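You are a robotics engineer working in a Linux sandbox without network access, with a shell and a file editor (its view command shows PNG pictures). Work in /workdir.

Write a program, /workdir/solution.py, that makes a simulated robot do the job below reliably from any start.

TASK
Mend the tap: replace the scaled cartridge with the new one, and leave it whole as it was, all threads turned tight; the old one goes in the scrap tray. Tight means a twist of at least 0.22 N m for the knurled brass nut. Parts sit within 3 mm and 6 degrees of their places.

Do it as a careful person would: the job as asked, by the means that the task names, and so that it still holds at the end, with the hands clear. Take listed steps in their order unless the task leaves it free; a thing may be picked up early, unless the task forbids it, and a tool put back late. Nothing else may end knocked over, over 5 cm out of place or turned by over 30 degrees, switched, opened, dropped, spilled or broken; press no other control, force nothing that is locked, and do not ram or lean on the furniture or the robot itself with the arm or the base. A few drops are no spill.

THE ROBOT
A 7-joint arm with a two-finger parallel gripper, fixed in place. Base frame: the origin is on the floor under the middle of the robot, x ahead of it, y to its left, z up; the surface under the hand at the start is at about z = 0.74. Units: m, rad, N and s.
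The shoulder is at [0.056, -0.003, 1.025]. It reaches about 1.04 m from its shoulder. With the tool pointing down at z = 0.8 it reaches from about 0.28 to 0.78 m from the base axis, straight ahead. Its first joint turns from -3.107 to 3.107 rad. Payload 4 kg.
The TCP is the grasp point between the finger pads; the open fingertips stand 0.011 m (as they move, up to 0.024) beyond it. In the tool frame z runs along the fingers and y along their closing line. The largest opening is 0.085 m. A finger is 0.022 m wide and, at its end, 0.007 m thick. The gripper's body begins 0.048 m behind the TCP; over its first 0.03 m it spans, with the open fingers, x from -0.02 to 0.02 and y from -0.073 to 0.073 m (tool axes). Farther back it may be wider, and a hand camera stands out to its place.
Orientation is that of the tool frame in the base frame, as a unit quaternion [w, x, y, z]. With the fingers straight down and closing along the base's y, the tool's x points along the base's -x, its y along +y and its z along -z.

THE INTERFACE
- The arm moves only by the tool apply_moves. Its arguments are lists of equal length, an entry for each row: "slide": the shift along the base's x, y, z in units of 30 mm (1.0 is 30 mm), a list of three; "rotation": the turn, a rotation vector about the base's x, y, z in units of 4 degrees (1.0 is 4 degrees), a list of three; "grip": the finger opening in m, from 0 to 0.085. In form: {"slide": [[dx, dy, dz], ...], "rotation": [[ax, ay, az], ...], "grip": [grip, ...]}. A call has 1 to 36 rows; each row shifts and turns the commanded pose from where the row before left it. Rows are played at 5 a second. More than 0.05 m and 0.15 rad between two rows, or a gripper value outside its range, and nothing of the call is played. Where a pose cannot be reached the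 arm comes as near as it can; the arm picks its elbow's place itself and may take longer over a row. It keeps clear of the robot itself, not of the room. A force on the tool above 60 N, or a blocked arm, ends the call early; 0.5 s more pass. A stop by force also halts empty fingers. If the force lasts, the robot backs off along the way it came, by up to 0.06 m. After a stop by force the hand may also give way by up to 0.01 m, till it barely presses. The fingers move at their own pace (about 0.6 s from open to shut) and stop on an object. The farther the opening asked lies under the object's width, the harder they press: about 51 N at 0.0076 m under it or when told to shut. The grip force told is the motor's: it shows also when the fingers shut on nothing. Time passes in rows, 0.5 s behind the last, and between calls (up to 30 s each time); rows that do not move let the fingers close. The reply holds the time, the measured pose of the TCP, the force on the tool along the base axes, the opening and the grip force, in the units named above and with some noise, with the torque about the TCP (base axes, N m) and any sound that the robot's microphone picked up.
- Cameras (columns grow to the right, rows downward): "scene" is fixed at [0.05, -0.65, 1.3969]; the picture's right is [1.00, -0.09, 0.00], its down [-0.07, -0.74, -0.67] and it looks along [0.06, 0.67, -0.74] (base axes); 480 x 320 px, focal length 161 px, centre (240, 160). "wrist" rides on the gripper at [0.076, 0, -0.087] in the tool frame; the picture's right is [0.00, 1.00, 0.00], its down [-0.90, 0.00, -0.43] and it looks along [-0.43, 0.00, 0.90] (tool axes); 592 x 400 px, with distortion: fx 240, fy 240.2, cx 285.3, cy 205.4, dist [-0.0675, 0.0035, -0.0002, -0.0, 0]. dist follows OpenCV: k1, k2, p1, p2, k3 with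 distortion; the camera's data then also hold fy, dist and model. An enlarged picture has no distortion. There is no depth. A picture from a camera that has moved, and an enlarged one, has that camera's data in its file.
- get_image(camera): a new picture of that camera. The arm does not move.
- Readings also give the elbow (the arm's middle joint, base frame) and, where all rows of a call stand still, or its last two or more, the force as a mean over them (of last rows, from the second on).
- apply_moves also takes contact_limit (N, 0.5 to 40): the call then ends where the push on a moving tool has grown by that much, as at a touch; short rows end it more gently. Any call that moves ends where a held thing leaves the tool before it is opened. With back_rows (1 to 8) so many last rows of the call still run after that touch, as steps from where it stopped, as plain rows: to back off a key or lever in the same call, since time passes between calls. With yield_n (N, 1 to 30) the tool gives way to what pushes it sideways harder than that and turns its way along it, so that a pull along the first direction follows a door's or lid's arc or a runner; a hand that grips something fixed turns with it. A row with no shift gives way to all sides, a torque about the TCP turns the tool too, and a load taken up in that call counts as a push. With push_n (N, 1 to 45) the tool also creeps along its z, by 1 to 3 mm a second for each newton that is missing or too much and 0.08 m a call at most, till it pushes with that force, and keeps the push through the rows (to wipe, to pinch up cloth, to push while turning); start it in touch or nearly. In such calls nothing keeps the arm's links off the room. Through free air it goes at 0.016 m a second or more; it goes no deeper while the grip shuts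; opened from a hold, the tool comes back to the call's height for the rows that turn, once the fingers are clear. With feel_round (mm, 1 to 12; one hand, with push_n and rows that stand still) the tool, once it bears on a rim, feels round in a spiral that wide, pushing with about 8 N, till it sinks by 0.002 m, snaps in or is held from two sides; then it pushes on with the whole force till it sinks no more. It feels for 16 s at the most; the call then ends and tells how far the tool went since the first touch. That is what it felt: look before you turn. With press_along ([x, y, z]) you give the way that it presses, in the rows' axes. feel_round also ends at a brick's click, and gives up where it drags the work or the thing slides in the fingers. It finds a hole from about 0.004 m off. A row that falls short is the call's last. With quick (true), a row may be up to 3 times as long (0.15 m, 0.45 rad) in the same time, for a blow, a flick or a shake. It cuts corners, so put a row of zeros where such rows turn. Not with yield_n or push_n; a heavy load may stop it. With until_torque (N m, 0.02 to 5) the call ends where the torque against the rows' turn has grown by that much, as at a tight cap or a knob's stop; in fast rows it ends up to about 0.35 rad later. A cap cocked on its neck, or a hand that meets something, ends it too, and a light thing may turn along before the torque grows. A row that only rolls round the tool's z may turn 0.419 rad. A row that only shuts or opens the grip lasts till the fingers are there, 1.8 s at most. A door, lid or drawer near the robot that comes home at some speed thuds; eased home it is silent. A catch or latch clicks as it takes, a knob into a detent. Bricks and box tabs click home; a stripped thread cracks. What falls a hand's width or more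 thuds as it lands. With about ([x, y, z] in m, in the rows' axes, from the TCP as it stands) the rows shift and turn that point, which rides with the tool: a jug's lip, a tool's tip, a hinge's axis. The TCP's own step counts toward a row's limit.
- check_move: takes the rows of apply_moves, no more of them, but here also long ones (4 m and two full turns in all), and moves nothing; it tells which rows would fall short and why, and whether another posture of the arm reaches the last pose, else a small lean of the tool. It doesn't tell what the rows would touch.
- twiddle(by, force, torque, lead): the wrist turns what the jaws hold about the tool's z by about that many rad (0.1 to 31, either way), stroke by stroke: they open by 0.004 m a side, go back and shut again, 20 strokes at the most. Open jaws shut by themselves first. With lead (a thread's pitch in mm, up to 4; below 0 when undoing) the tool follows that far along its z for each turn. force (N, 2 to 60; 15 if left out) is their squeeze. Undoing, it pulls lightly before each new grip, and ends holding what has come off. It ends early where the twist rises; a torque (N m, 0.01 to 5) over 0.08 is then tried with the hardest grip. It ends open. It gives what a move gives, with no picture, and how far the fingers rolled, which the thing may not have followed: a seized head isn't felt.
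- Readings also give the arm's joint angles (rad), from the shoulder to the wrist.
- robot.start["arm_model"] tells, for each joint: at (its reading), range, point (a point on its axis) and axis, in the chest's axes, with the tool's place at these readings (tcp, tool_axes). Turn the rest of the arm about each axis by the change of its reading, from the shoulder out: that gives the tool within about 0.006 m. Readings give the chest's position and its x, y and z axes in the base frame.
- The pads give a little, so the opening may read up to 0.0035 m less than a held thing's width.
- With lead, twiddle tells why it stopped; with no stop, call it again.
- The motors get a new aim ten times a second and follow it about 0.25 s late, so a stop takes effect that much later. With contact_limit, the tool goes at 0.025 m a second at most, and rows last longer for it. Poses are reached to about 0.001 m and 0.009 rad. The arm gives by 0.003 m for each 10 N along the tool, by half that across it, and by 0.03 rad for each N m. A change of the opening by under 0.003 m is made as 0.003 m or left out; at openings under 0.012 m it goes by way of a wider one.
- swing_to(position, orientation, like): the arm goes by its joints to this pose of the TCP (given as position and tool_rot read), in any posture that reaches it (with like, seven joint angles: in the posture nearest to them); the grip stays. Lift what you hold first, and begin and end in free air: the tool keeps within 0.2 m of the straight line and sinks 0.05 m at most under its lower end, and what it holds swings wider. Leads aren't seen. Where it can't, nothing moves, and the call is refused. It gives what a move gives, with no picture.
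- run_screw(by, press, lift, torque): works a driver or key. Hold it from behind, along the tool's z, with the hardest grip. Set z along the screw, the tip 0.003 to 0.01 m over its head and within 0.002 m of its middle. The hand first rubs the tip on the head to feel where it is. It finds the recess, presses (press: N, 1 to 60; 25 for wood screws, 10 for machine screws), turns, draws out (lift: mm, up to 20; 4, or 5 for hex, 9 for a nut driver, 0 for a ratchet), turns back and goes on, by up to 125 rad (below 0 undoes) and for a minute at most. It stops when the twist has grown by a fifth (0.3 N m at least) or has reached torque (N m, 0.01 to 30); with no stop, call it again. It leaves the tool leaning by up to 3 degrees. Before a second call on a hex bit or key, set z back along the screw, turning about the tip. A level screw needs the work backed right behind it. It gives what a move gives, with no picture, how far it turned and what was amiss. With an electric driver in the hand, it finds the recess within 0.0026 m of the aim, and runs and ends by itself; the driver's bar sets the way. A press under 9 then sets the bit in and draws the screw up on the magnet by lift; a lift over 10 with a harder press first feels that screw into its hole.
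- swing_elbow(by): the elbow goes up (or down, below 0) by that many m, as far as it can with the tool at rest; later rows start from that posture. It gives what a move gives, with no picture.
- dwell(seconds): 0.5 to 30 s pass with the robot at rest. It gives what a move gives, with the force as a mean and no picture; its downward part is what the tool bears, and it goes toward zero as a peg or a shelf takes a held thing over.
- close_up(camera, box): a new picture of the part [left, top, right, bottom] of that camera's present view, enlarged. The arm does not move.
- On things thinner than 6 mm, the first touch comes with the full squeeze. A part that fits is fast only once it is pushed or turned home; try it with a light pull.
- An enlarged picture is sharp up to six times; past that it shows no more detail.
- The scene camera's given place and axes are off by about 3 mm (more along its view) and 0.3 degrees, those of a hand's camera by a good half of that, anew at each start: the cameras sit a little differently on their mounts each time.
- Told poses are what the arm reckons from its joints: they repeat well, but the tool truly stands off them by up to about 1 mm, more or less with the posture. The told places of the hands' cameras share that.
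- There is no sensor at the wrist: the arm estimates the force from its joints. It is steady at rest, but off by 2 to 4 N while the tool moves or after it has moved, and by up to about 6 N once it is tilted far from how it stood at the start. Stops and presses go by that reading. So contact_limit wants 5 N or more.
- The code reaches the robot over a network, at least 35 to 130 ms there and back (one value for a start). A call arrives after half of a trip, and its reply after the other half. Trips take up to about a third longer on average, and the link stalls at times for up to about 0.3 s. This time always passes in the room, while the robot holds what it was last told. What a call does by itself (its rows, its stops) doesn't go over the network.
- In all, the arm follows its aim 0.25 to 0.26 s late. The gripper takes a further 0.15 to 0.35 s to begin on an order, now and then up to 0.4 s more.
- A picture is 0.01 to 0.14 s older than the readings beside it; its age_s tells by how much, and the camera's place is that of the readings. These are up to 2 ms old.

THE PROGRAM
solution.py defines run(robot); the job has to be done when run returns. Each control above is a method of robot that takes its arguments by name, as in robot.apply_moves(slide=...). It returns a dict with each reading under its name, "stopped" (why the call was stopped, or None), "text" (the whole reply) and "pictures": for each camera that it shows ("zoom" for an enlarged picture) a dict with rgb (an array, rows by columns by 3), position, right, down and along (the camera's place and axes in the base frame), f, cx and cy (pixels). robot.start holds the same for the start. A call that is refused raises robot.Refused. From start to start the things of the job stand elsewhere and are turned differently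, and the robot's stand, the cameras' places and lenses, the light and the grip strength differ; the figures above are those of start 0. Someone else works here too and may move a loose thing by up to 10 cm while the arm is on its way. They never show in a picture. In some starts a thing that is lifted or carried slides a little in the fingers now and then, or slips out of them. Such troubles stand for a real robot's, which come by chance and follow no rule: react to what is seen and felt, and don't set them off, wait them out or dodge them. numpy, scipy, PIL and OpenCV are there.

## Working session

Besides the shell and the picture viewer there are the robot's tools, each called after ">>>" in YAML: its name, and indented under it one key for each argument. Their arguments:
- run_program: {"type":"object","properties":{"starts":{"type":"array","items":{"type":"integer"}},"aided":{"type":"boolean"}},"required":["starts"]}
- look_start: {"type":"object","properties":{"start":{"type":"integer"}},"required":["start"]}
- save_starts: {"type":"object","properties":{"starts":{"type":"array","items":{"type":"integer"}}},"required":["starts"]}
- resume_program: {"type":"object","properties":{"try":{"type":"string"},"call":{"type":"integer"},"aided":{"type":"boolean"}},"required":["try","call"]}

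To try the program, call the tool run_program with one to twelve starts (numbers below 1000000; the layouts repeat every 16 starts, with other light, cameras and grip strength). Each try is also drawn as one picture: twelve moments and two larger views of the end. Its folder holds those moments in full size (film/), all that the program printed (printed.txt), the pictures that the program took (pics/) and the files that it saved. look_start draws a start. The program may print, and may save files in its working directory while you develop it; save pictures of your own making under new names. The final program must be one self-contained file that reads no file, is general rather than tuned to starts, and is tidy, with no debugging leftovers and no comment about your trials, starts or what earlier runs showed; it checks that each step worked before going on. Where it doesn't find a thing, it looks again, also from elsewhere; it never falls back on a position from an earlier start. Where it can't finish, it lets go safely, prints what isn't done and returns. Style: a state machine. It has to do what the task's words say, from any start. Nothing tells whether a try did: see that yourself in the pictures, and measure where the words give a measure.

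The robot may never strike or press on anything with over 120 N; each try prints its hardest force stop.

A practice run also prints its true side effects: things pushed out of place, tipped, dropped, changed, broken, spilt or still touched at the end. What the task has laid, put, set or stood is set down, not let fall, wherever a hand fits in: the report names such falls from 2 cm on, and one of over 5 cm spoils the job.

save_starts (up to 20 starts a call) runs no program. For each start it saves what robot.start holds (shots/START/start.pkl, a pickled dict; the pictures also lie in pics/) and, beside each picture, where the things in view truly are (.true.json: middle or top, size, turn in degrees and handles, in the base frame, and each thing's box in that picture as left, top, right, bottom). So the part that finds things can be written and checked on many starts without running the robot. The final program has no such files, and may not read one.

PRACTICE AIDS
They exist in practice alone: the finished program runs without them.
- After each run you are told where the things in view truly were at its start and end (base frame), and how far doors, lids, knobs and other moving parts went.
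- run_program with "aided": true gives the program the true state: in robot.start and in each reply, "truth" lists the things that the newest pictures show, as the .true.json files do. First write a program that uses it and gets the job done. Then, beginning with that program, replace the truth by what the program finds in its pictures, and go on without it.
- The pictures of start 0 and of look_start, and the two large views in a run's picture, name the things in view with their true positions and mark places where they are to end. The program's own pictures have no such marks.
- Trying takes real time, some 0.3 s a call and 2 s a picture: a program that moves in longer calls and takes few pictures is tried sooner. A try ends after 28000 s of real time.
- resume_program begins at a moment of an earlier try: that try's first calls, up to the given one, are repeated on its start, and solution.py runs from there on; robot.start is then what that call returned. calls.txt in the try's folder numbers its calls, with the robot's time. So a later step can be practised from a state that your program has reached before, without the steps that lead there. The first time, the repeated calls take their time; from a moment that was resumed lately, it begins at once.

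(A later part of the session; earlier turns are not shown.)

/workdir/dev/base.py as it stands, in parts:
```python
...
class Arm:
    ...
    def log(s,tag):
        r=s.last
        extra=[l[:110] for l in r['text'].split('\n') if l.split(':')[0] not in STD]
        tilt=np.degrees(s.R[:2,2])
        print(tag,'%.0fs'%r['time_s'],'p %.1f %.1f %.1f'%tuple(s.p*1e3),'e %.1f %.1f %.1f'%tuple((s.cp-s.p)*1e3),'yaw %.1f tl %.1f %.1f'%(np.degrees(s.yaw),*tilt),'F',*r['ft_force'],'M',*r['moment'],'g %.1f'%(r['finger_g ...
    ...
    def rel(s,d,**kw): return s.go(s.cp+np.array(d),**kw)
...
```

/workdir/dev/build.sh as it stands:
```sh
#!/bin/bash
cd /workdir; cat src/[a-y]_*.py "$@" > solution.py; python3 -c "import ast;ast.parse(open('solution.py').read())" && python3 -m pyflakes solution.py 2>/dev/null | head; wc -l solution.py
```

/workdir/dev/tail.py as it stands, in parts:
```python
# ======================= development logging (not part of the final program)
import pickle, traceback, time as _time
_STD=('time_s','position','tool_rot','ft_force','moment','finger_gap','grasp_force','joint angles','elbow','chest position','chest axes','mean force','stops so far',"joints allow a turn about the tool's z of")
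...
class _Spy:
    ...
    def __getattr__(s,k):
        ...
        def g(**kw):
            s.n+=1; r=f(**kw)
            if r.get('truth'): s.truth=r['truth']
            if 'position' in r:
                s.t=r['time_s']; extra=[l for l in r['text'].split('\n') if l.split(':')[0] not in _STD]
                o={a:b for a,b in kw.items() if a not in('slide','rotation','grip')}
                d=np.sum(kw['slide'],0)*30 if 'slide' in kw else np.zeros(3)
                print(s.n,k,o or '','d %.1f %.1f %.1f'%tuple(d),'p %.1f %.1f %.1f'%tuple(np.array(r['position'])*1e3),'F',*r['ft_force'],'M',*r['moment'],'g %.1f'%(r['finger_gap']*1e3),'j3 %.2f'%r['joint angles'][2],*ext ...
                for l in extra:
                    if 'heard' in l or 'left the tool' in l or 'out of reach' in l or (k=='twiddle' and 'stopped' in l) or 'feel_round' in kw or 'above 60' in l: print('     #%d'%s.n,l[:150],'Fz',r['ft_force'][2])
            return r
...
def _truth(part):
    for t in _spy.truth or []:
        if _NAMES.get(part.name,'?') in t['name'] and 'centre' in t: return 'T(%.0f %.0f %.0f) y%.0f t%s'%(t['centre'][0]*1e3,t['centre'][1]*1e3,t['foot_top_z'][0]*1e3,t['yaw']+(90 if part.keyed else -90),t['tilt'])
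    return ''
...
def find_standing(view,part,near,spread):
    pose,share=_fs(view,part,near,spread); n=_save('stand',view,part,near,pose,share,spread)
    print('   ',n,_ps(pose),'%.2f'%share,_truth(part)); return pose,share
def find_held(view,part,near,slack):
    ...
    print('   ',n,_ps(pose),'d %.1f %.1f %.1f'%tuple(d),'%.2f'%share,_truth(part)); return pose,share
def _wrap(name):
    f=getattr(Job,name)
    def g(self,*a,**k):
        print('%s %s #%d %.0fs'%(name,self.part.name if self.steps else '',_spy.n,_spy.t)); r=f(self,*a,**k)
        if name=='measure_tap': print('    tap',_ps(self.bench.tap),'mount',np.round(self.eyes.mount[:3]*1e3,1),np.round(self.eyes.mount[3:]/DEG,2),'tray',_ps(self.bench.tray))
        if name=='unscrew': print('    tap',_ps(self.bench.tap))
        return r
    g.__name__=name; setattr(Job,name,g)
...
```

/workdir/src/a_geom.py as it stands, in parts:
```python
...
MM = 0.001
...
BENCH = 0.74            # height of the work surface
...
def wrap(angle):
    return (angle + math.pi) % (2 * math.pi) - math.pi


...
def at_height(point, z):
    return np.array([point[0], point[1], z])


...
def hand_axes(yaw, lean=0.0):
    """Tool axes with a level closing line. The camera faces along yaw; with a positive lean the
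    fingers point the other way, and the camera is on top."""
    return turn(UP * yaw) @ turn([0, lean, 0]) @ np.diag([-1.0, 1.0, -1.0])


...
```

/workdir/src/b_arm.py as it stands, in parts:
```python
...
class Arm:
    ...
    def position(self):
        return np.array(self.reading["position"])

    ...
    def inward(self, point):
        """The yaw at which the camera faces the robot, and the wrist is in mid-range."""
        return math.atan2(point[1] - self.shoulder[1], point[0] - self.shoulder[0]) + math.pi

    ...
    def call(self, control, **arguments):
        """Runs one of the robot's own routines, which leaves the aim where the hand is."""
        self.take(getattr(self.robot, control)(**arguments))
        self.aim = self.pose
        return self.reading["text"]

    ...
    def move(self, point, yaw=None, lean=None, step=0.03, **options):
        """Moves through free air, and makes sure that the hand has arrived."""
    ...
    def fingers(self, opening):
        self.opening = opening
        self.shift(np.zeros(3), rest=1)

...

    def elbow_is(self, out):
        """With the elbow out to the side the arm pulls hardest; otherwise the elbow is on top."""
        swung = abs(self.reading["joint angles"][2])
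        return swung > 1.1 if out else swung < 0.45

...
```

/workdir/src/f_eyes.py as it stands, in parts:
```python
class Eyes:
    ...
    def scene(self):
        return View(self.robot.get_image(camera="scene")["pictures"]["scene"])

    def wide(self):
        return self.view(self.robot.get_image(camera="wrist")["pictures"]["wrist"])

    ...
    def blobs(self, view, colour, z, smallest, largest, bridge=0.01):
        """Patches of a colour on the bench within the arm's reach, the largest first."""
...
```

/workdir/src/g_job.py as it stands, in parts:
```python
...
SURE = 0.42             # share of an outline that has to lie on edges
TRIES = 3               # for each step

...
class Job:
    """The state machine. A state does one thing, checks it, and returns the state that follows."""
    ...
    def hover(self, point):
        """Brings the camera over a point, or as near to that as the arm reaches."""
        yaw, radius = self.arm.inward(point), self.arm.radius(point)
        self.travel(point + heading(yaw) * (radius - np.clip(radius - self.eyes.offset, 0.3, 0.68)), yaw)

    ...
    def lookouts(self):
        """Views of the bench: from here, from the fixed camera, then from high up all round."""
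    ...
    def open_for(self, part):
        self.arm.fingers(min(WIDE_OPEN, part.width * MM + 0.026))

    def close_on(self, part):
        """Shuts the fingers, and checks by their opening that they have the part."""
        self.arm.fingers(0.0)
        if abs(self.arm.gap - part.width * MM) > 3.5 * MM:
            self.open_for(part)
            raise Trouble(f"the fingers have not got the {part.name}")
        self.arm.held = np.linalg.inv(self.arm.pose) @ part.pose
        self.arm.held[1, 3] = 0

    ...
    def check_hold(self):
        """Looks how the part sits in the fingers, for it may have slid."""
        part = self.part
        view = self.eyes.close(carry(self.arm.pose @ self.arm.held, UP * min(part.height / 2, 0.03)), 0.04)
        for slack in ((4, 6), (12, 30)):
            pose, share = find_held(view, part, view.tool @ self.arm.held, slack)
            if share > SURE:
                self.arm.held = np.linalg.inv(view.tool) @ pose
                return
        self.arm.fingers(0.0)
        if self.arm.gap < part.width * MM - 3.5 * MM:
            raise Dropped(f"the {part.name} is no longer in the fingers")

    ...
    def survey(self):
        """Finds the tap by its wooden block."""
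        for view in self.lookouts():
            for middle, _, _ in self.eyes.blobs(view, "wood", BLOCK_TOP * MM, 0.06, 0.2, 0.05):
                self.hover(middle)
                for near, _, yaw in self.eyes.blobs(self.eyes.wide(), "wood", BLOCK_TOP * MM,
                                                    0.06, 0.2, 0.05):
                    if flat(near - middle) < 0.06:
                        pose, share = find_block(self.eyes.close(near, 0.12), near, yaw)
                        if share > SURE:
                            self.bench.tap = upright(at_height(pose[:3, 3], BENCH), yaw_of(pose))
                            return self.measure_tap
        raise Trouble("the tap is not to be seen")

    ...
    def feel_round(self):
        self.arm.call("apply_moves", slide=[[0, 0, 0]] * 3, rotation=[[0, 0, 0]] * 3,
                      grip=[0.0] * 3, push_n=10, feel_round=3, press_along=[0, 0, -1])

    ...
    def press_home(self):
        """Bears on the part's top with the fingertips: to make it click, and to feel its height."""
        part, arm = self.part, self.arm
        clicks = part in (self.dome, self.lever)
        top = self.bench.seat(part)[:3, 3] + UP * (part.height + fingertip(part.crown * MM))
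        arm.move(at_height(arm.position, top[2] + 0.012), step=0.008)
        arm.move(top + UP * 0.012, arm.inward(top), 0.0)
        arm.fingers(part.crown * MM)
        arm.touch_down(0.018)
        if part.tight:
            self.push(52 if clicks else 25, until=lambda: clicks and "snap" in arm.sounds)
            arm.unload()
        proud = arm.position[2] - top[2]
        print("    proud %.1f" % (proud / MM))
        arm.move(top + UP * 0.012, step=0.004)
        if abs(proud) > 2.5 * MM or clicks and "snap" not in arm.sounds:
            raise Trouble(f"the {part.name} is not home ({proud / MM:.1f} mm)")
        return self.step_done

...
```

View /workdir/pics/m.png

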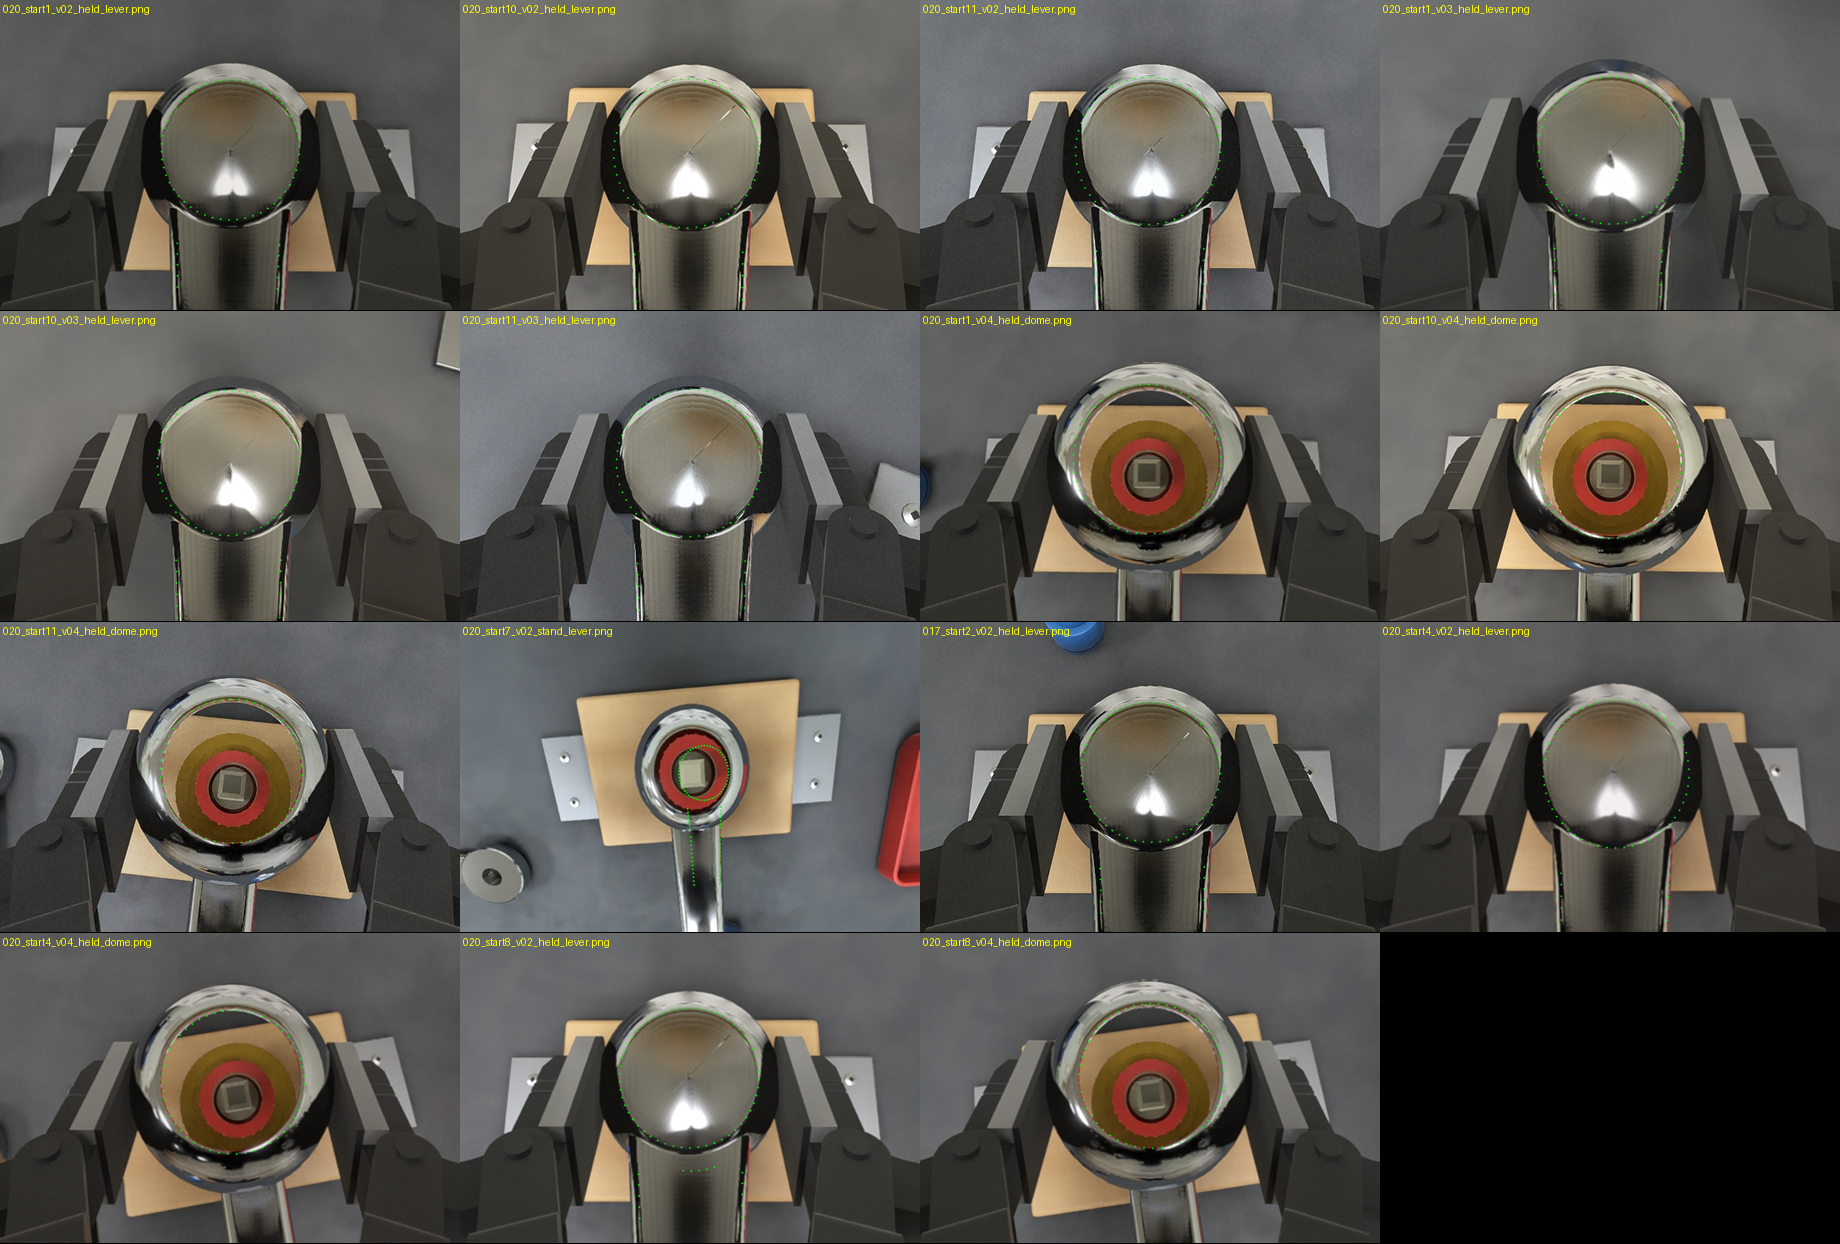

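```bash
cd /workdir && cat > dev/e5.py <<'EOF'
def run(robot):
    a=Arm(robot); a.log('start')
    w=a.last['finger_gap']
    a.grip=w-0.008
    a.rel([0,0,0.0167],step=0.01,tag='up')
    for i in range(6):
        a.rel([0,0,0],tag='rest')
    for t in a.r.get_image(camera='scene').get('truth',[]): print(t['name'],t.get('centre'),t.get('yaw'),t.get('tilt'))
EOF
cat dev/base.py dev/e5.py > solution.py; sed -n 30,38p runs/020_start7/calls.txt | cut -c1-200
```

```text
30 47.3 s apply_moves
31 48.6 s apply_moves
32 49.8 s apply_moves
33 51.0 s apply_moves
34 53.2 s apply_moves
35 54.0 s apply_moves
36 55.7 s apply_moves
37 57.6 s apply_moves
38 60.4 s swing_elbow
```

>>> resume_program:
  try: "020_start7"
  call: 33
  aided: true

```text
start 7: the program ran to its end; ended at 58 s after 8 calls; force stops 0; side effects: wt lever is still touched; picture: runs/021_start7/film.png
truly, at the start (base frame, m): new cartridge middle [0.298, -0.328, 0.779], turned -179.0 degrees; chrome dome middle [0.417, -0.417, 0.848], turned -135.0 degrees; tap lever middle [0.394, -0.394, 0.886], turned -135.0 degrees; scrap tray top [0.229, -0.547, 0.744], turned -135.0 degrees
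truly, at the end (base frame, m): new cartridge middle [0.298, -0.328, 0.779], turned -179.0 degrees; red limit ring middle [0.417, -0.418, 0.863], turned -135.0 degrees; knurled brass nut middle [0.417, -0.417, 0.841], turned -135.0 degrees; chrome dome middle [0.417, -0.417, 0.848], turned -135.0 degrees; tap lever middle [0.4, -0.393, 0.862], turned -143.0 degrees; scrap tray top [0.229, -0.547, 0.744], turned -135.0 degrees; scrap tray middle [0.229, -0.547, 0.755], turned -135.0 degrees; leaflet middle [0.612, -0.685, 0.873], turned -139.0 degrees
start 51s p 410.9 -411.0 906.9 e 0.0 0.0 0.0 yaw 134.8 tl 26.9 -27.4 F -2.6 0.4 -2.3 M -0.25 -0.13 -0.28 g 46.7 45.0 heard: pop
up 52s p 411.9 -410.5 925.0 e 0.0 0.0 0.0 yaw 134.7 tl 26.9 -27.4 F 0.5 0.5 -0.6 M -0.21 -0.23 -0.18 g 38.9 0.3 stopped in row 2: the held thing left the tool; the commanded pose is now the measured one
rest 53s p 411.9 -410.5 924.9 e 0.0 0.0 0.1 yaw 134.8 tl 27.0 -27.3 F 0.3 0.8 -0.9 M -0.19 -0.18 -0.19 g 38.9 0.6
rest 54s p 411.9 -410.5 925.0 e 0.0 0.0 0.0 yaw 134.8 tl 27.0 -27.3 F 0.1 0.9 -1.2 M -0.2 -0.2 -0.18 g 38.9 0.2
rest 55s p 411.9 -410.5 925.0 e 0.0 0.0 0.0 yaw 134.8 tl 27.0 -27.3 F 0.0 0.9 -1.2 M -0.19 -0.21 -0.17 g 38.9 0.1
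rest 56s p 411.9 -410.5 925.0 e 0.0 0.0 0.0 yaw 134.8 tl 27.0 -27.3 F 0.1 0.9 -1.1 M -0.19 -0.19 -0.17 g 38.9 0.2
rest 57s p 411.9 -410.5 925.0 e 0.0 0.0 0.0 yaw 134.8 tl 27.0 -27.3 F 0.1 0.9 -1.2 M -0.21 -0.19 -0.18 g 38.9 0.9
rest 58s p 411.9 -410.5 925.0 e 0.0 0.0 0.0 yaw 134.8 tl 27.0 -27.3 F 0.2 1.0 -1.1 M -0.21 -0.17 -0.2 g 38.9 0.1
new cartridge [0.298, -0.328, 0.779] -179.0 0
chrome dome [0.417, -0.417, 0.848] -135.0 0
tap lever [0.4, -0.393, 0.862] -143.0 72
scrap tray None -135.0 None
scrap tray [0.229, -0.547, 0.755] -135.0 0
leaflet [0.612, -0.685, 0.873] -139.0 0
```

View /workdir/runs/021_start7/film.png

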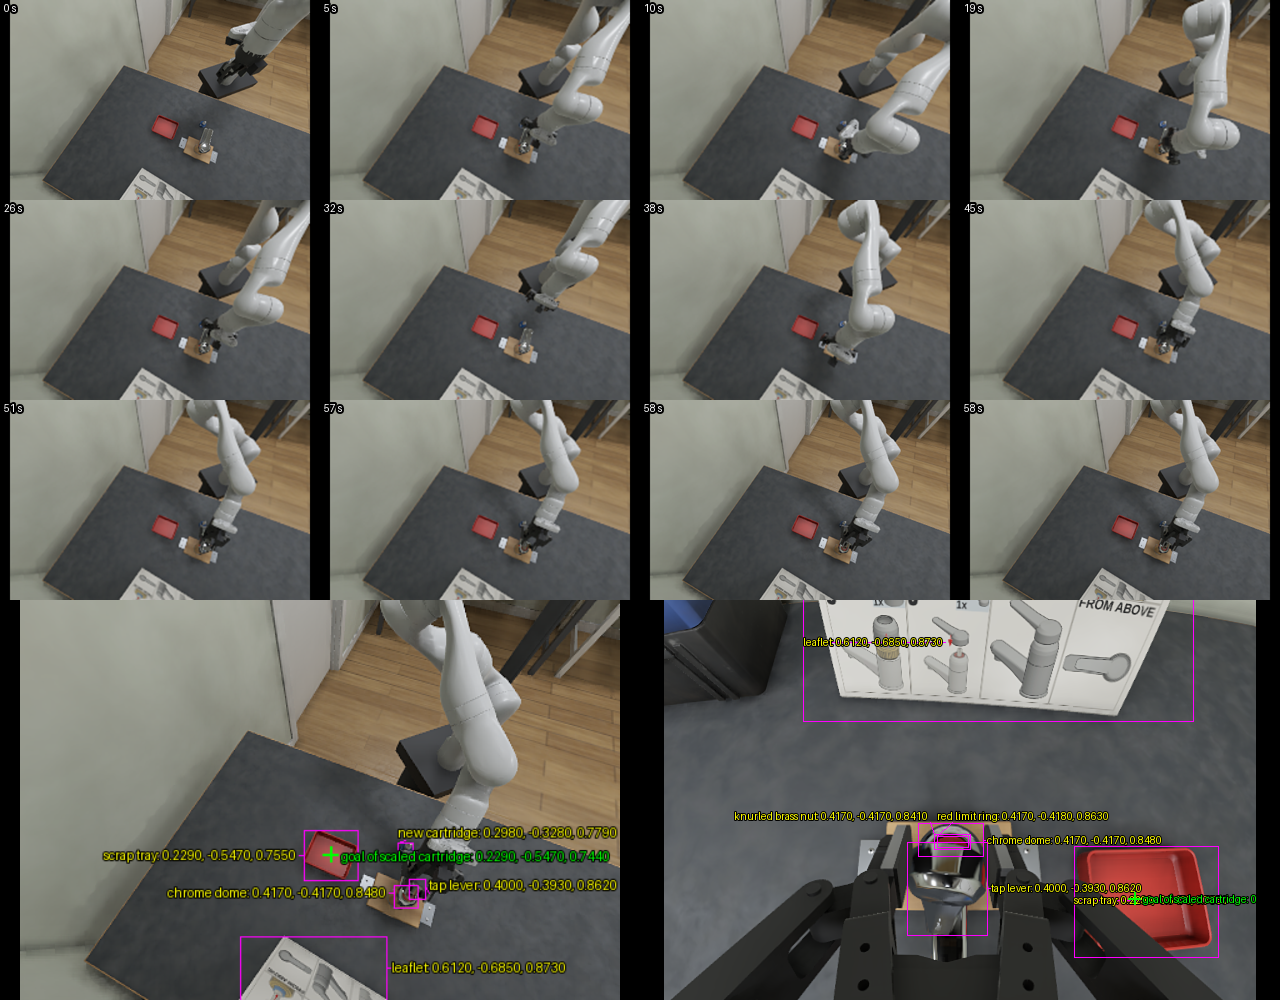

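```bash
cd /workdir && cat > dev/sub.py <<'EOF'
def sub(path,a,b,n=1):
    path='/workdir/'+path; s=open(path).read(); assert s.count(a)>=1,(path,a); open(path,'w').write(s.replace(a,b,n))
EOF
python3 - <<'EOF'
exec(open('/workdir/dev/sub.py').read())
sub('src/b_arm.py','''    def elbow_is(''','''    def square_up(self):
        """Swings the arm into its plain posture, with the elbow on top and the wrist in mid-range."""
        yaw = self.inward(self.position)
        x, y, z, w = Rotation.from_matrix(hand_axes(yaw)).as_quat()
        self.call("swing_to", position=self.position.tolist(), orientation=[w, x, y, z],
                  like=[wrap(yaw - math.pi), 0.2, 0, 1.4, 0, 1.5, 0])

    def elbow_is(''')
sub('src/g_job.py','''        for view in self.lookouts():
            for middle, _, _ in self.eyes.blobs(view, "wood"''','''        self.arm.square_up()
        for view in self.lookouts():
            for middle, _, _ in self.eyes.blobs(view, "wood"''')
sub('src/g_job.py','''        self.arm.fingers(0.0)
        if abs(self.arm.gap''','''        self.arm.fingers(max(0.0, part.width * MM - SQUEEZE))
        if abs(self.arm.gap''')
sub('src/g_job.py','''        self.arm.fingers(0.0)
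        if self.arm.gap < part''','''        if self.arm.gap < part''')
sub('src/g_job.py','grip=[0.0] * 3, push_n','grip=[self.arm.opening] * 3, push_n')
sub('src/g_job.py','TRIES = 3 ','SQUEEZE = 0.009         # under a part\'s width: the full grip, but no snap if the part slips\nTRIES = 3 ')
sub('src/g_job.py','''        print("    proud %.1f" % (proud / MM))
''','')
t=open('/workdir/dev/tail.py').read()
t=t.replace("import pickle, traceback, time as _time","""import pickle, traceback, builtins, time as _time
_trace=open('trace.txt','w')
def print(*a,**k):
    if 'file' in k: return builtins.print(*a,**k)
    builtins.print(*a,file=_trace,flush=True); builtins.print(*a)
def note(*a): builtins.print(*a,file=_trace,flush=True)""")
t=t.replace("print('     #%d'%s.n","note('     #%d'%s.n").replace("print('   ',n,","note('   ',n,").replace("print('%s %s #%d","note('%s %s #%d").replace("print('    tap'","note('    tap'")
t=t.replace("def _wrap(name):","""_pr=Job.feel_round
def _fr(self): _pr(self); print('feel',self.part.name,self.arm.reading.get('the tool went since the first touch'))
Job.feel_round=_fr
def _wrap(name):""")
open('/workdir/dev/tail.py','w').write(t)
EOF
cat > dev/skip.py <<'EOF'
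_rec=Job.recover
def recover(self):
    part=self.part
    if part.place=='hand' and self.arm.gap<part.width*MM-3.5*MM:
        n=_spy.n; p=self.arm.position-self.bench.tap[:3,3]
        self.arm.held=None; self.open_for(part); self.arm.move(at_height(self.arm.position,BENCH+0.27)); self.hover(self.bench.tap[:3,3]); self.eyes.wide(); t=_truth(part); self.eyes.scene()
        print('DROP',part.name,'goal',self.goal,'#%d'%n,'hand-tap',np.round(p*1e3),'tap',np.round(self.bench.tap[:2,3]*1e3),t or _truth(part))
        part.place='gone'; self.steps=[s for s in self.steps if s[0] is not part]; self.tries=0
        return self.next_step
    return _rec(self)
Job.recover=recover
EOF
dev/build.sh dev/tail.py dev/skip.py
```

```text
1365 solution.py
```

>>> run_program:
  starts: [1,2,7,6,12,13,14,15,17,18,23,24]
  aided: true

```text
start 1: the program ran to its end; ended at 570 s after 213 calls; force stops 0; side effects: none; picture: runs/022_start1/film.png
truly, at the start (base frame, m): new cartridge middle [0.668, -0.373, 0.779], turned 155.0 degrees; chrome dome middle [0.559, -0.488, 0.848], turned -135.0 degrees; tap lever middle [0.535, -0.464, 0.886], turned -135.0 degrees; scrap tray top [0.37, -0.617, 0.744], turned -135.0 degrees
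truly, at the end (base frame, m): new cartridge middle [0.639, -0.401, 0.76], turned 131.0 degrees; red limit ring middle [0.559, -0.488, 0.854], turned -149.0 degrees; knurled brass nut middle [0.559, -0.488, 0.842], turned 34.0 degrees; chrome dome middle [0.375, -0.447, 0.759], turned -146.0 degrees; tap lever middle [0.523, -0.284, 0.757], turned -122.0 degrees; scaled cartridge middle [0.372, -0.621, 0.783], turned -154.0 degrees; scrap tray top [0.37, -0.617, 0.744], turned -135.0 degrees; leaflet middle [0.658, -0.722, 0.873], turned -146.0 degrees; scrap tray middle [0.37, -0.617, 0.755], turned -135.0 degrees
park: the part has slipped out of the fingers
DROP new cartridge goal tap #140 hand-tap [105. 121. 171.] tap [ 559. -489.] T(639 -401 737) y221 t83
pick: the limit ring is no longer where it was
press_home: the limit ring is not home (-7.1 mm)
press_home: the limit ring is not home (-6.4 mm)
Not done: limit ring to the tap, dome to the tap, lever to the tap
END 570s 213 calls; steps left 3

start 2: the program ran to its end; ended at 806 s after 347 calls; force stops 0; side effects: none; picture: runs/022_start2/film.png
truly, at the start (base frame, m): new cartridge middle [0.564, -0.567, 0.779], turned 133.0 degrees; chrome dome middle [0.453, -0.523, 0.848], turned -135.0 degrees; tap lever middle [0.429, -0.5, 0.886], turned -135.0 degrees; scrap tray top [0.264, -0.653, 0.744], turned -135.0 degrees
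truly, at the end (base frame, m): new cartridge middle [0.454, -0.525, 0.847], turned -136.0 degrees; red limit ring middle [0.453, -0.524, 0.863], turned -134.0 degrees; knurled brass nut middle [0.453, -0.523, 0.842], turned 38.0 degrees; chrome dome middle [0.453, -0.523, 0.848], turned -174.0 degrees; tap lever middle [0.429, -0.5, 0.886], turned -134.0 degrees; scaled cartridge middle [0.262, -0.656, 0.783], turned -162.0 degrees; scrap tray top [0.264, -0.653, 0.744], turned -135.0 degrees; scrap tray middle [0.264, -0.653, 0.755], turned -135.0 degrees
feel nut [-0.0008, -0.0015, -0.0096]
pick: the dome is no longer where it was
feel dome [0.0015, 0.0006, -0.0179]
END 806s 347 calls; steps left 0

start 7: the program ran to its end; ended at 709 s after 290 calls; force stops 0; side effects: none; picture: runs/022_start7/film.png
truly, at the start (base frame, m): new cartridge middle [0.298, -0.328, 0.779], turned -179.0 degrees; chrome dome middle [0.417, -0.417, 0.848], turned -135.0 degrees; tap lever middle [0.394, -0.394, 0.886], turned -135.0 degrees; scrap tray top [0.229, -0.547, 0.744], turned -135.0 degrees
truly, at the end (base frame, m): new cartridge middle [0.419, -0.418, 0.847], turned -135.0 degrees; red limit ring middle [0.418, -0.417, 0.863], turned -134.0 degrees; knurled brass nut middle [0.417, -0.417, 0.842], turned 38.0 degrees; chrome dome middle [0.417, -0.417, 0.848], turned -132.0 degrees; tap lever middle [0.394, -0.393, 0.886], turned -136.0 degrees; scaled cartridge middle [0.229, -0.55, 0.783], turned -162.0 degrees; scrap tray top [0.229, -0.547, 0.744], turned -135.0 degrees; scrap tray middle [0.229, -0.547, 0.755], turned -135.0 degrees
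truly, parts that move: plumbing tool box lid turns from 0 (shut) to 105 (open) degrees: -0 at the start, -0 to -0 on the way, -0 at the end
feel dome [-0.0029, -0.0003, -0.0177]
feel lever [0.0008, -0.0005, -0.0101]
END 708s 290 calls; steps left 0

start 6: the program ran to its end; ended at 741 s after 282 calls; force stops 0; side effects: none; picture: runs/022_start6/film.png
truly, at the start (base frame, m): new cartridge middle [0.532, -0.097, 0.779], turned -54.0 degrees; chrome dome middle [0.453, -0.382, 0.848], turned -135.0 degrees; tap lever middle [0.429, -0.358, 0.886], turned -135.0 degrees; scrap tray top [0.264, -0.511, 0.744], turned -135.0 degrees
truly, at the end (base frame, m): new cartridge middle [0.454, -0.383, 0.847], turned -135.0 degrees; red limit ring middle [0.454, -0.382, 0.863], turned -133.0 degrees; knurled brass nut middle [0.453, -0.382, 0.841], turned 33.0 degrees; chrome dome middle [0.453, -0.382, 0.848], turned -134.0 degrees; tap lever middle [0.429, -0.358, 0.886], turned -135.0 degrees; scaled cartridge middle [0.265, -0.514, 0.783], turned -158.0 degrees; scrap tray top [0.264, -0.511, 0.744], turned -135.0 degrees; scrap tray middle [0.264, -0.511, 0.755], turned -135.0 degrees
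truly, parts that move: plumbing tool box lid turns from 0 (shut) to 105 (open) degrees: -0 at the start, -0 to -0 on the way, -0 at the end
feel nut [-0.0012, 0.0013, -0.0063]
END 741s 282 calls; steps left 0

start 12: the program ran to its end; ended at 558 s after 207 calls; force stops 0; side effects: none; picture: runs/022_start12/film.png
truly, at the start (base frame, m): new cartridge middle [0.605, -0.29, 0.779], turned 87.0 degrees; chrome dome middle [0.453, -0.382, 0.848], turned -135.0 degrees; tap lever middle [0.429, -0.358, 0.886], turned -135.0 degrees; scrap tray top [0.264, -0.511, 0.744], turned -135.0 degrees
truly, at the end (base frame, m): new cartridge middle [0.565, -0.266, 0.757], turned 8.0 degrees; red limit ring middle [0.45, -0.381, 0.856], turned -134.0 degrees; knurled brass nut middle [0.453, -0.382, 0.842], turned 33.0 degrees; chrome dome middle [0.638, -0.13, 0.759], turned -103.0 degrees; tap lever middle [0.512, -0.184, 0.757], turned -113.0 degrees; scaled cartridge middle [0.263, -0.512, 0.783], turned -159.0 degrees; scrap tray top [0.264, -0.511, 0.744], turned -135.0 degrees; scrap tray middle [0.264, -0.511, 0.755], turned -135.0 degrees; leaflet middle [0.691, -0.624, 0.873], turned -132.0 degrees
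truly, parts that move: plumbing tool box lid turns from 0 (shut) to 105 (open) degrees: -0 at the start, -0 to -0 on the way, -0 at the end
fit: the part has slipped out of the fingers
DROP new cartridge goal tap #139 hand-tap [114.  67. 194.] tap [ 452. -381.] T(565 -266 737) y98 t90
press_home: the limit ring is not home (-6.6 mm)
press_home: the limit ring is not home (-6.6 mm)
press_home: the limit ring is not home (-6.6 mm)
Not done: limit ring to the tap, dome to the tap, lever to the tap
END 558s 207 calls; steps left 3

start 13: the program ran to its end; ended at 728 s after 290 calls; force stops 0; side effects: none; picture: runs/022_start13/film.png
truly, at the start (base frame, m): new cartridge middle [0.362, -0.306, 0.779], turned 92.0 degrees; chrome dome middle [0.417, -0.488, 0.848], turned -135.0 degrees; tap lever middle [0.394, -0.464, 0.886], turned -135.0 degrees; scrap tray top [0.229, -0.617, 0.744], turned -135.0 degrees
truly, at the end (base frame, m): red limit ring middle [0.417, -0.488, 0.863], turned -134.0 degrees; chrome dome middle [0.417, -0.488, 0.848], turned -135.0 degrees; tap lever middle [0.394, -0.464, 0.886], turned -135.0 degrees; scaled cartridge middle [0.23, -0.623, 0.783], turned -164.0 degrees; scrap tray top [0.229, -0.617, 0.744], turned -135.0 degrees; scrap tray middle [0.229, -0.617, 0.755], turned -135.0 degrees
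feel nut [-0.0001, -0.0009, -0.0101]
feel dome [-0.0001, 0.0018, -0.0177]
feel lever [0.0, 0.0006, -0.0103]
END 728s 290 calls; steps left 0

start 14: the program ran to its end; ended at 696 s after 286 calls; force stops 0; side effects: none; picture: runs/022_start14/film.png
truly, at the start (base frame, m): new cartridge middle [0.477, -0.339, 0.779], turned -118.0 degrees; chrome dome middle [0.417, -0.488, 0.848], turned -135.0 degrees; tap lever middle [0.394, -0.464, 0.886], turned -135.0 degrees; scrap tray top [0.229, -0.617, 0.744], turned -135.0 degrees
truly, at the end (base frame, m): red limit ring middle [0.418, -0.488, 0.863], turned -134.0 degrees; knurled brass nut middle [0.417, -0.488, 0.841], turned -140.0 degrees; chrome dome middle [0.417, -0.488, 0.848], turned -136.0 degrees; tap lever middle [0.394, -0.465, 0.886], turned -135.0 degrees; scaled cartridge middle [0.229, -0.619, 0.783], turned -165.0 degrees; scrap tray top [0.229, -0.617, 0.744], turned -135.0 degrees; scrap tray middle [0.229, -0.617, 0.755], turned -135.0 degrees; leaflet middle [0.578, -0.636, 0.873], turned -130.0 degrees
truly, parts that move: plumbing tool box lid turns from 0 (shut) to 105 (open) degrees: -0 at the start, -0 to -0 on the way, -0 at the end
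feel nut [0.0012, 0.0007, -0.0095]
feel lever [-0.0011, -0.0006, -0.0114]
END 696s 286 calls; steps left 0

start 15: the program ran to its end; ended at 762 s after 313 calls; force stops 0; side effects: none; picture: runs/022_start15/film.png
truly, at the start (base frame, m): new cartridge middle [0.512, -0.462, 0.779], turned -171.0 degrees; chrome dome middle [0.382, -0.523, 0.848], turned -135.0 degrees; tap lever middle [0.358, -0.5, 0.886], turned -135.0 degrees; scrap tray top [0.193, -0.653, 0.744], turned -135.0 degrees
truly, at the end (base frame, m): new cartridge middle [0.383, -0.525, 0.847], turned -134.0 degrees; red limit ring middle [0.382, -0.524, 0.863], turned -133.0 degrees; knurled brass nut middle [0.382, -0.523, 0.842], turned 29.0 degrees; chrome dome middle [0.382, -0.523, 0.848], turned -132.0 degrees; tap lever middle [0.358, -0.5, 0.886], turned -134.0 degrees; scaled cartridge middle [0.195, -0.653, 0.783], turned -169.0 degrees; scrap tray top [0.193, -0.653, 0.744], turned -135.0 degrees; scrap tray middle [0.193, -0.653, 0.755], turned -135.0 degrees
truly, parts that move: plumbing tool box lid turns from 0 (shut) to 105 (open) degrees: -0 at the start, -0 to -0 on the way, -0 at the end
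park: the dome has not come down where it should
park: the dome has not come down where it should
feel nut [-0.0002, 0.0003, -0.0001]
pick: the dome is no longer where it was
END 762s 313 calls; steps left 0

start 17: the program ran to its end; ended at 821 s after 334 calls; force stops 0; side effects: none; picture: runs/022_start17/film.png
truly, at the start (base frame, m): new cartridge middle [0.668, -0.373, 0.779], turned 155.0 degrees; chrome dome middle [0.559, -0.488, 0.848], turned -135.0 degrees; tap lever middle [0.535, -0.464, 0.886], turned -135.0 degrees; scrap tray top [0.37, -0.617, 0.744], turned -135.0 degrees
truly, at the end (base frame, m): new cartridge middle [0.56, -0.489, 0.847], turned -136.0 degrees; red limit ring middle [0.559, -0.488, 0.863], turned -105.0 degrees; knurled brass nut middle [0.559, -0.488, 0.841], turned -148.0 degrees; chrome dome middle [0.559, -0.488, 0.848], turned -137.0 degrees; tap lever middle [0.535, -0.464, 0.886], turned -135.0 degrees; scaled cartridge middle [0.369, -0.614, 0.783], turned -155.0 degrees; scrap tray top [0.37, -0.617, 0.744], turned -135.0 degrees; scrap tray middle [0.37, -0.617, 0.755], turned -135.0 degrees
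pull_off: the part has slipped out of the fingers
scrap: the old cartridge has not come down where it should
feel new cartridge [0.0006, 0.0026, -0.0064]
feel nut [-0.0008, -0.0006, -0.0098]
END 820s 334 calls; steps left 0

start 18: the program ran to its end; ended at 647 s after 310 calls; force stops 0; side effects: none; picture: runs/022_start18/film.png
truly, at the start (base frame, m): new cartridge middle [0.564, -0.567, 0.779], turned 133.0 degrees; chrome dome middle [0.453, -0.523, 0.848], turned -135.0 degrees; tap lever middle [0.429, -0.5, 0.886], turned -135.0 degrees; scrap tray top [0.264, -0.653, 0.744], turned -135.0 degrees
truly, at the end (base frame, m): new cartridge middle [0.454, -0.525, 0.847], turned -135.0 degrees; red limit ring middle [0.452, -0.523, 0.863], turned -132.0 degrees; knurled brass nut middle [0.268, -0.379, 0.749], turned 32.0 degrees; chrome dome middle [0.453, -0.523, 0.848], turned -135.0 degrees; tap lever middle [0.429, -0.499, 0.886], turned -136.0 degrees; scaled cartridge middle [0.266, -0.656, 0.783], turned -163.0 degrees; scrap tray top [0.264, -0.653, 0.744], turned -135.0 degrees; scrap tray middle [0.264, -0.653, 0.755], turned -135.0 degrees
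park: the lever has not come down where it should
park: the lever has not come down where it should
pick: the part has slipped out of the fingers
DROP nut goal tap #218 hand-tap [-182.  140.   44.] tap [ 453. -524.] T(268 -379 740) y-58 t0
END 647s 310 calls; steps left 0

start 23: the program ran to its end; ended at 759 s after 289 calls; force stops 0; side effects: none; picture: runs/022_start23/film.png
truly, at the start (base frame, m): new cartridge middle [0.298, -0.328, 0.779], turned -179.0 degrees; chrome dome middle [0.417, -0.417, 0.848], turned -135.0 degrees; tap lever middle [0.394, -0.394, 0.886], turned -135.0 degrees; scrap tray top [0.229, -0.547, 0.744], turned -135.0 degrees
truly, at the end (base frame, m): new cartridge middle [0.419, -0.419, 0.847], turned -136.0 degrees; red limit ring middle [0.417, -0.418, 0.863], turned -122.0 degrees; knurled brass nut middle [0.417, -0.417, 0.841], turned 27.0 degrees; chrome dome middle [0.417, -0.417, 0.848], turned -131.0 degrees; tap lever middle [0.394, -0.393, 0.886], turned -136.0 degrees; scaled cartridge middle [0.23, -0.548, 0.783], turned -163.0 degrees; scrap tray top [0.229, -0.547, 0.744], turned -135.0 degrees; scrap tray middle [0.229, -0.547, 0.755], turned -135.0 degrees
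truly, parts that move: plumbing tool box lid turns from 0 (shut) to 105 (open) degrees: -0 at the start, -0 to -0 on the way, -0 at the end
feel dome [0.001, 0.003, -0.0177]
END 759s 289 calls; steps left 0

start 24: the program ran to its end; ended at 736 s after 296 calls; force stops 0; side effects: none; picture: runs/022_start24/film.png
truly, at the start (base frame, m): new cartridge middle [0.591, -0.34, 0.779], turned -17.0 degrees; chrome dome middle [0.453, -0.523, 0.848], turned -135.0 degrees; tap lever middle [0.429, -0.5, 0.886], turned -135.0 degrees; scrap tray top [0.264, -0.653, 0.744], turned -135.0 degrees
truly, at the end (base frame, m): new cartridge middle [0.454, -0.525, 0.847], turned -135.0 degrees; red limit ring middle [0.453, -0.524, 0.863], turned -134.0 degrees; knurled brass nut middle [0.453, -0.523, 0.842], turned 34.0 degrees; chrome dome middle [0.453, -0.523, 0.848], turned -133.0 degrees; tap lever middle [0.429, -0.5, 0.886], turned -135.0 degrees; scaled cartridge middle [0.263, -0.655, 0.783], turned -163.0 degrees; scrap tray top [0.264, -0.653, 0.744], turned -135.0 degrees; scrap tray middle [0.264, -0.653, 0.755], turned -135.0 degrees
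feel lever [-0.0003, 0.0006, -0.0002]
END 736s 296 calls; steps left 0
```

```bash
cd /workdir && for s in 15 17 18; do echo "== $s"; grep -v "heard: pop\|out of reach" runs/022_start$s/trace.txt | cut -c1-150 | awk '/come down|slipped|no longer/{for(i=NR-3;i<NR;i++)print a[i]; print; getline; print; next}{a[NR]=$0}'; done; echo; echo == 2; grep -B3 -A6 "no longer" runs/022_start2/trace.txt | cut -c1-150; for s in 1 12; do grep -B8 DROP runs/022_start$s/trace.txt | cut -c1-150; done
```

```text
== 15
    v04_held_dome (382.5 -524.1 900.0) y134.6 t0.3 d 2.7 -0.0 -1.8 0.71 T(383 -524 897) y-226 t0
park dome #52 90s
    v05_held_dome (566.0 -305.2 777.3) y162.2 t6.1 d 1.2 0.1 -3.2 0.56 T(562 -303 767) y-201 t2
park: the dome has not come down where it should
recover dome #57 99s

park dome #59 103s
    v06_held_dome (199.1 -500.7 771.9) y118.7 t6.4 d 0.7 0.4 4.2 0.71 T(198 -495 765) y-244 t4
park: the dome has not come down where it should
recover dome #64 113s
press_home limit ring #230 632s
pick dome #236 641s
    v23_stand_dome (85.2 -543.3 739.8) y-0.0 t0.0 1.00 T(87 -543 740) y-257 t0
pick: the dome is no longer where it was
recover dome #242 650s
== 17
    tap (558.6 -488.5 740.0) y135.1 t0.0 mount [-1.8 -1.2  1.1] [ 0.05  0.18 -0.21] tray (377.6 -615.6 744.0) y45.0 t0.0
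grip_fitted lever #20 32s
     #33 stopped in row 3: the held thing left the tool; the commanded pose is now the measured one Fz 1.1
pull_off: the part has slipped out of the fingers
recover lever #33 52s
scrap old cartridge #129 374s
    v12_held_old (375.1 -627.5 777.3) y-63.4 t4.0 d 5.3 -0.6 7.8 0.39 T(374 -627 770) y-63 t6
    v13_held_old (378.9 -636.8 779.3) y-62.6 t20.1 d 13.6 0.2 13.8 0.44 T(374 -627 770) y-63 t6
scrap: the old cartridge has not come down where it should
recover old cartridge #136 384s
== 18
    v02_held_lever (453.7 -525.8 892.4) y135.2 t6.3 d -2.1 0.1 6.1 0.72 T(429 -500 897) y-225 t1
park lever #34 51s
    v03_held_lever (462.5 -354.7 773.6) y138.1 t0.4 d -0.6 0.1 1.0 0.69 T(438 -332 778) y-222 t6
park: the lever has not come down where it should
recover lever #40 61s

park lever #42 66s
    v04_held_lever (254.9 -482.6 774.1) y112.7 t0.6 d -0.1 -0.2 -0.0 0.62 T(242 -451 781) y-248 t0
park: the lever has not come down where it should
recover lever #47 76s
pick nut #209 487s
    v20_stand_nut (271.4 -385.0 740.3) y0.0 t0.0 0.78 T(271 -384 740) y-64 t0
     #218 stopped in row 4: the held thing left the tool; the commanded pose is now the measured one Fz -0.2
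pick: the part has slipped out of the fingers
DROP nut goal tap #218 hand-tap [-182.  140.   44.] tap [ 453. -524.] T(268 -379 740) y-58 t0

== 2
press_home limit ring #240 638s
pick dome #246 647s
    v24_stand_dome (271.4 -498.9 739.8) y0.0 t0.0 1.00 T(271 -498 740) y-239 t0
pick: the dome is no longer where it was
recover dome #252 655s
pick dome #255 660s
    v25_stand_dome (297.6 -477.5 740.0) y0.0 t0.0 0.06 T(332 -458 740) y-239 t0
    v26_stand_dome (333.2 -458.0 739.8) y0.0 t0.0 0.98 T(332 -458 740) y-239 t0
    v27_held_dome (333.1 -458.4 759.9) y0.0 t0.0 d 0.5 -0.2 -0.1 0.78 T(332 -458 760) y-239 t0
fit dome #268 675s
     #127 out of reach, approached as far as the arm can: row 1 Fz -0.4
pick new cartridge #129 350s
    v12_stand_new (667.8 -373.2 740.5) y-114.8 t0.0 0.72 T(668 -373 740) y245 t0
    v13_held_new (668.1 -371.9 761.3) y-115.5 t0.1 d -0.1 0.3 0.0 0.85 T(667 -372 761) y245 t1
fit new cartridge #139 363s
park new cartridge #139 363s
     #140 stopped in row 8: the held thing left the tool; the commanded pose is now the measured one Fz -1.0
park: the part has slipped out of the fingers
DROP new cartridge goal tap #140 hand-tap [105. 121. 171.] tap [ 559. -489.] T(639 -401 737) y221 t83
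     #125 out of reach, approached as far as the arm can: row 1 Fz 0.8
pick new cartridge #127 339s
    v12_stand_new (605.9 -289.3 740.5) y177.0 t0.0 0.82 T(605 -290 740) y177 t0
    v13_held_new (606.3 -289.9 760.5) y176.9 t0.2 d -0.9 0.2 -0.0 0.90 T(604 -290 760) y177 t0
fit new cartridge #137 356s
     #139 heard: thud Fz 0.6
     #139 stopped in row 6: the held thing left the tool; the commanded pose is now the measured one Fz 0.6
fit: the part has slipped out of the fingers
DROP new cartridge goal tap #139 hand-tap [114.  67. 194.] tap [ 452. -381.] T(565 -266 737) y98 t90
```

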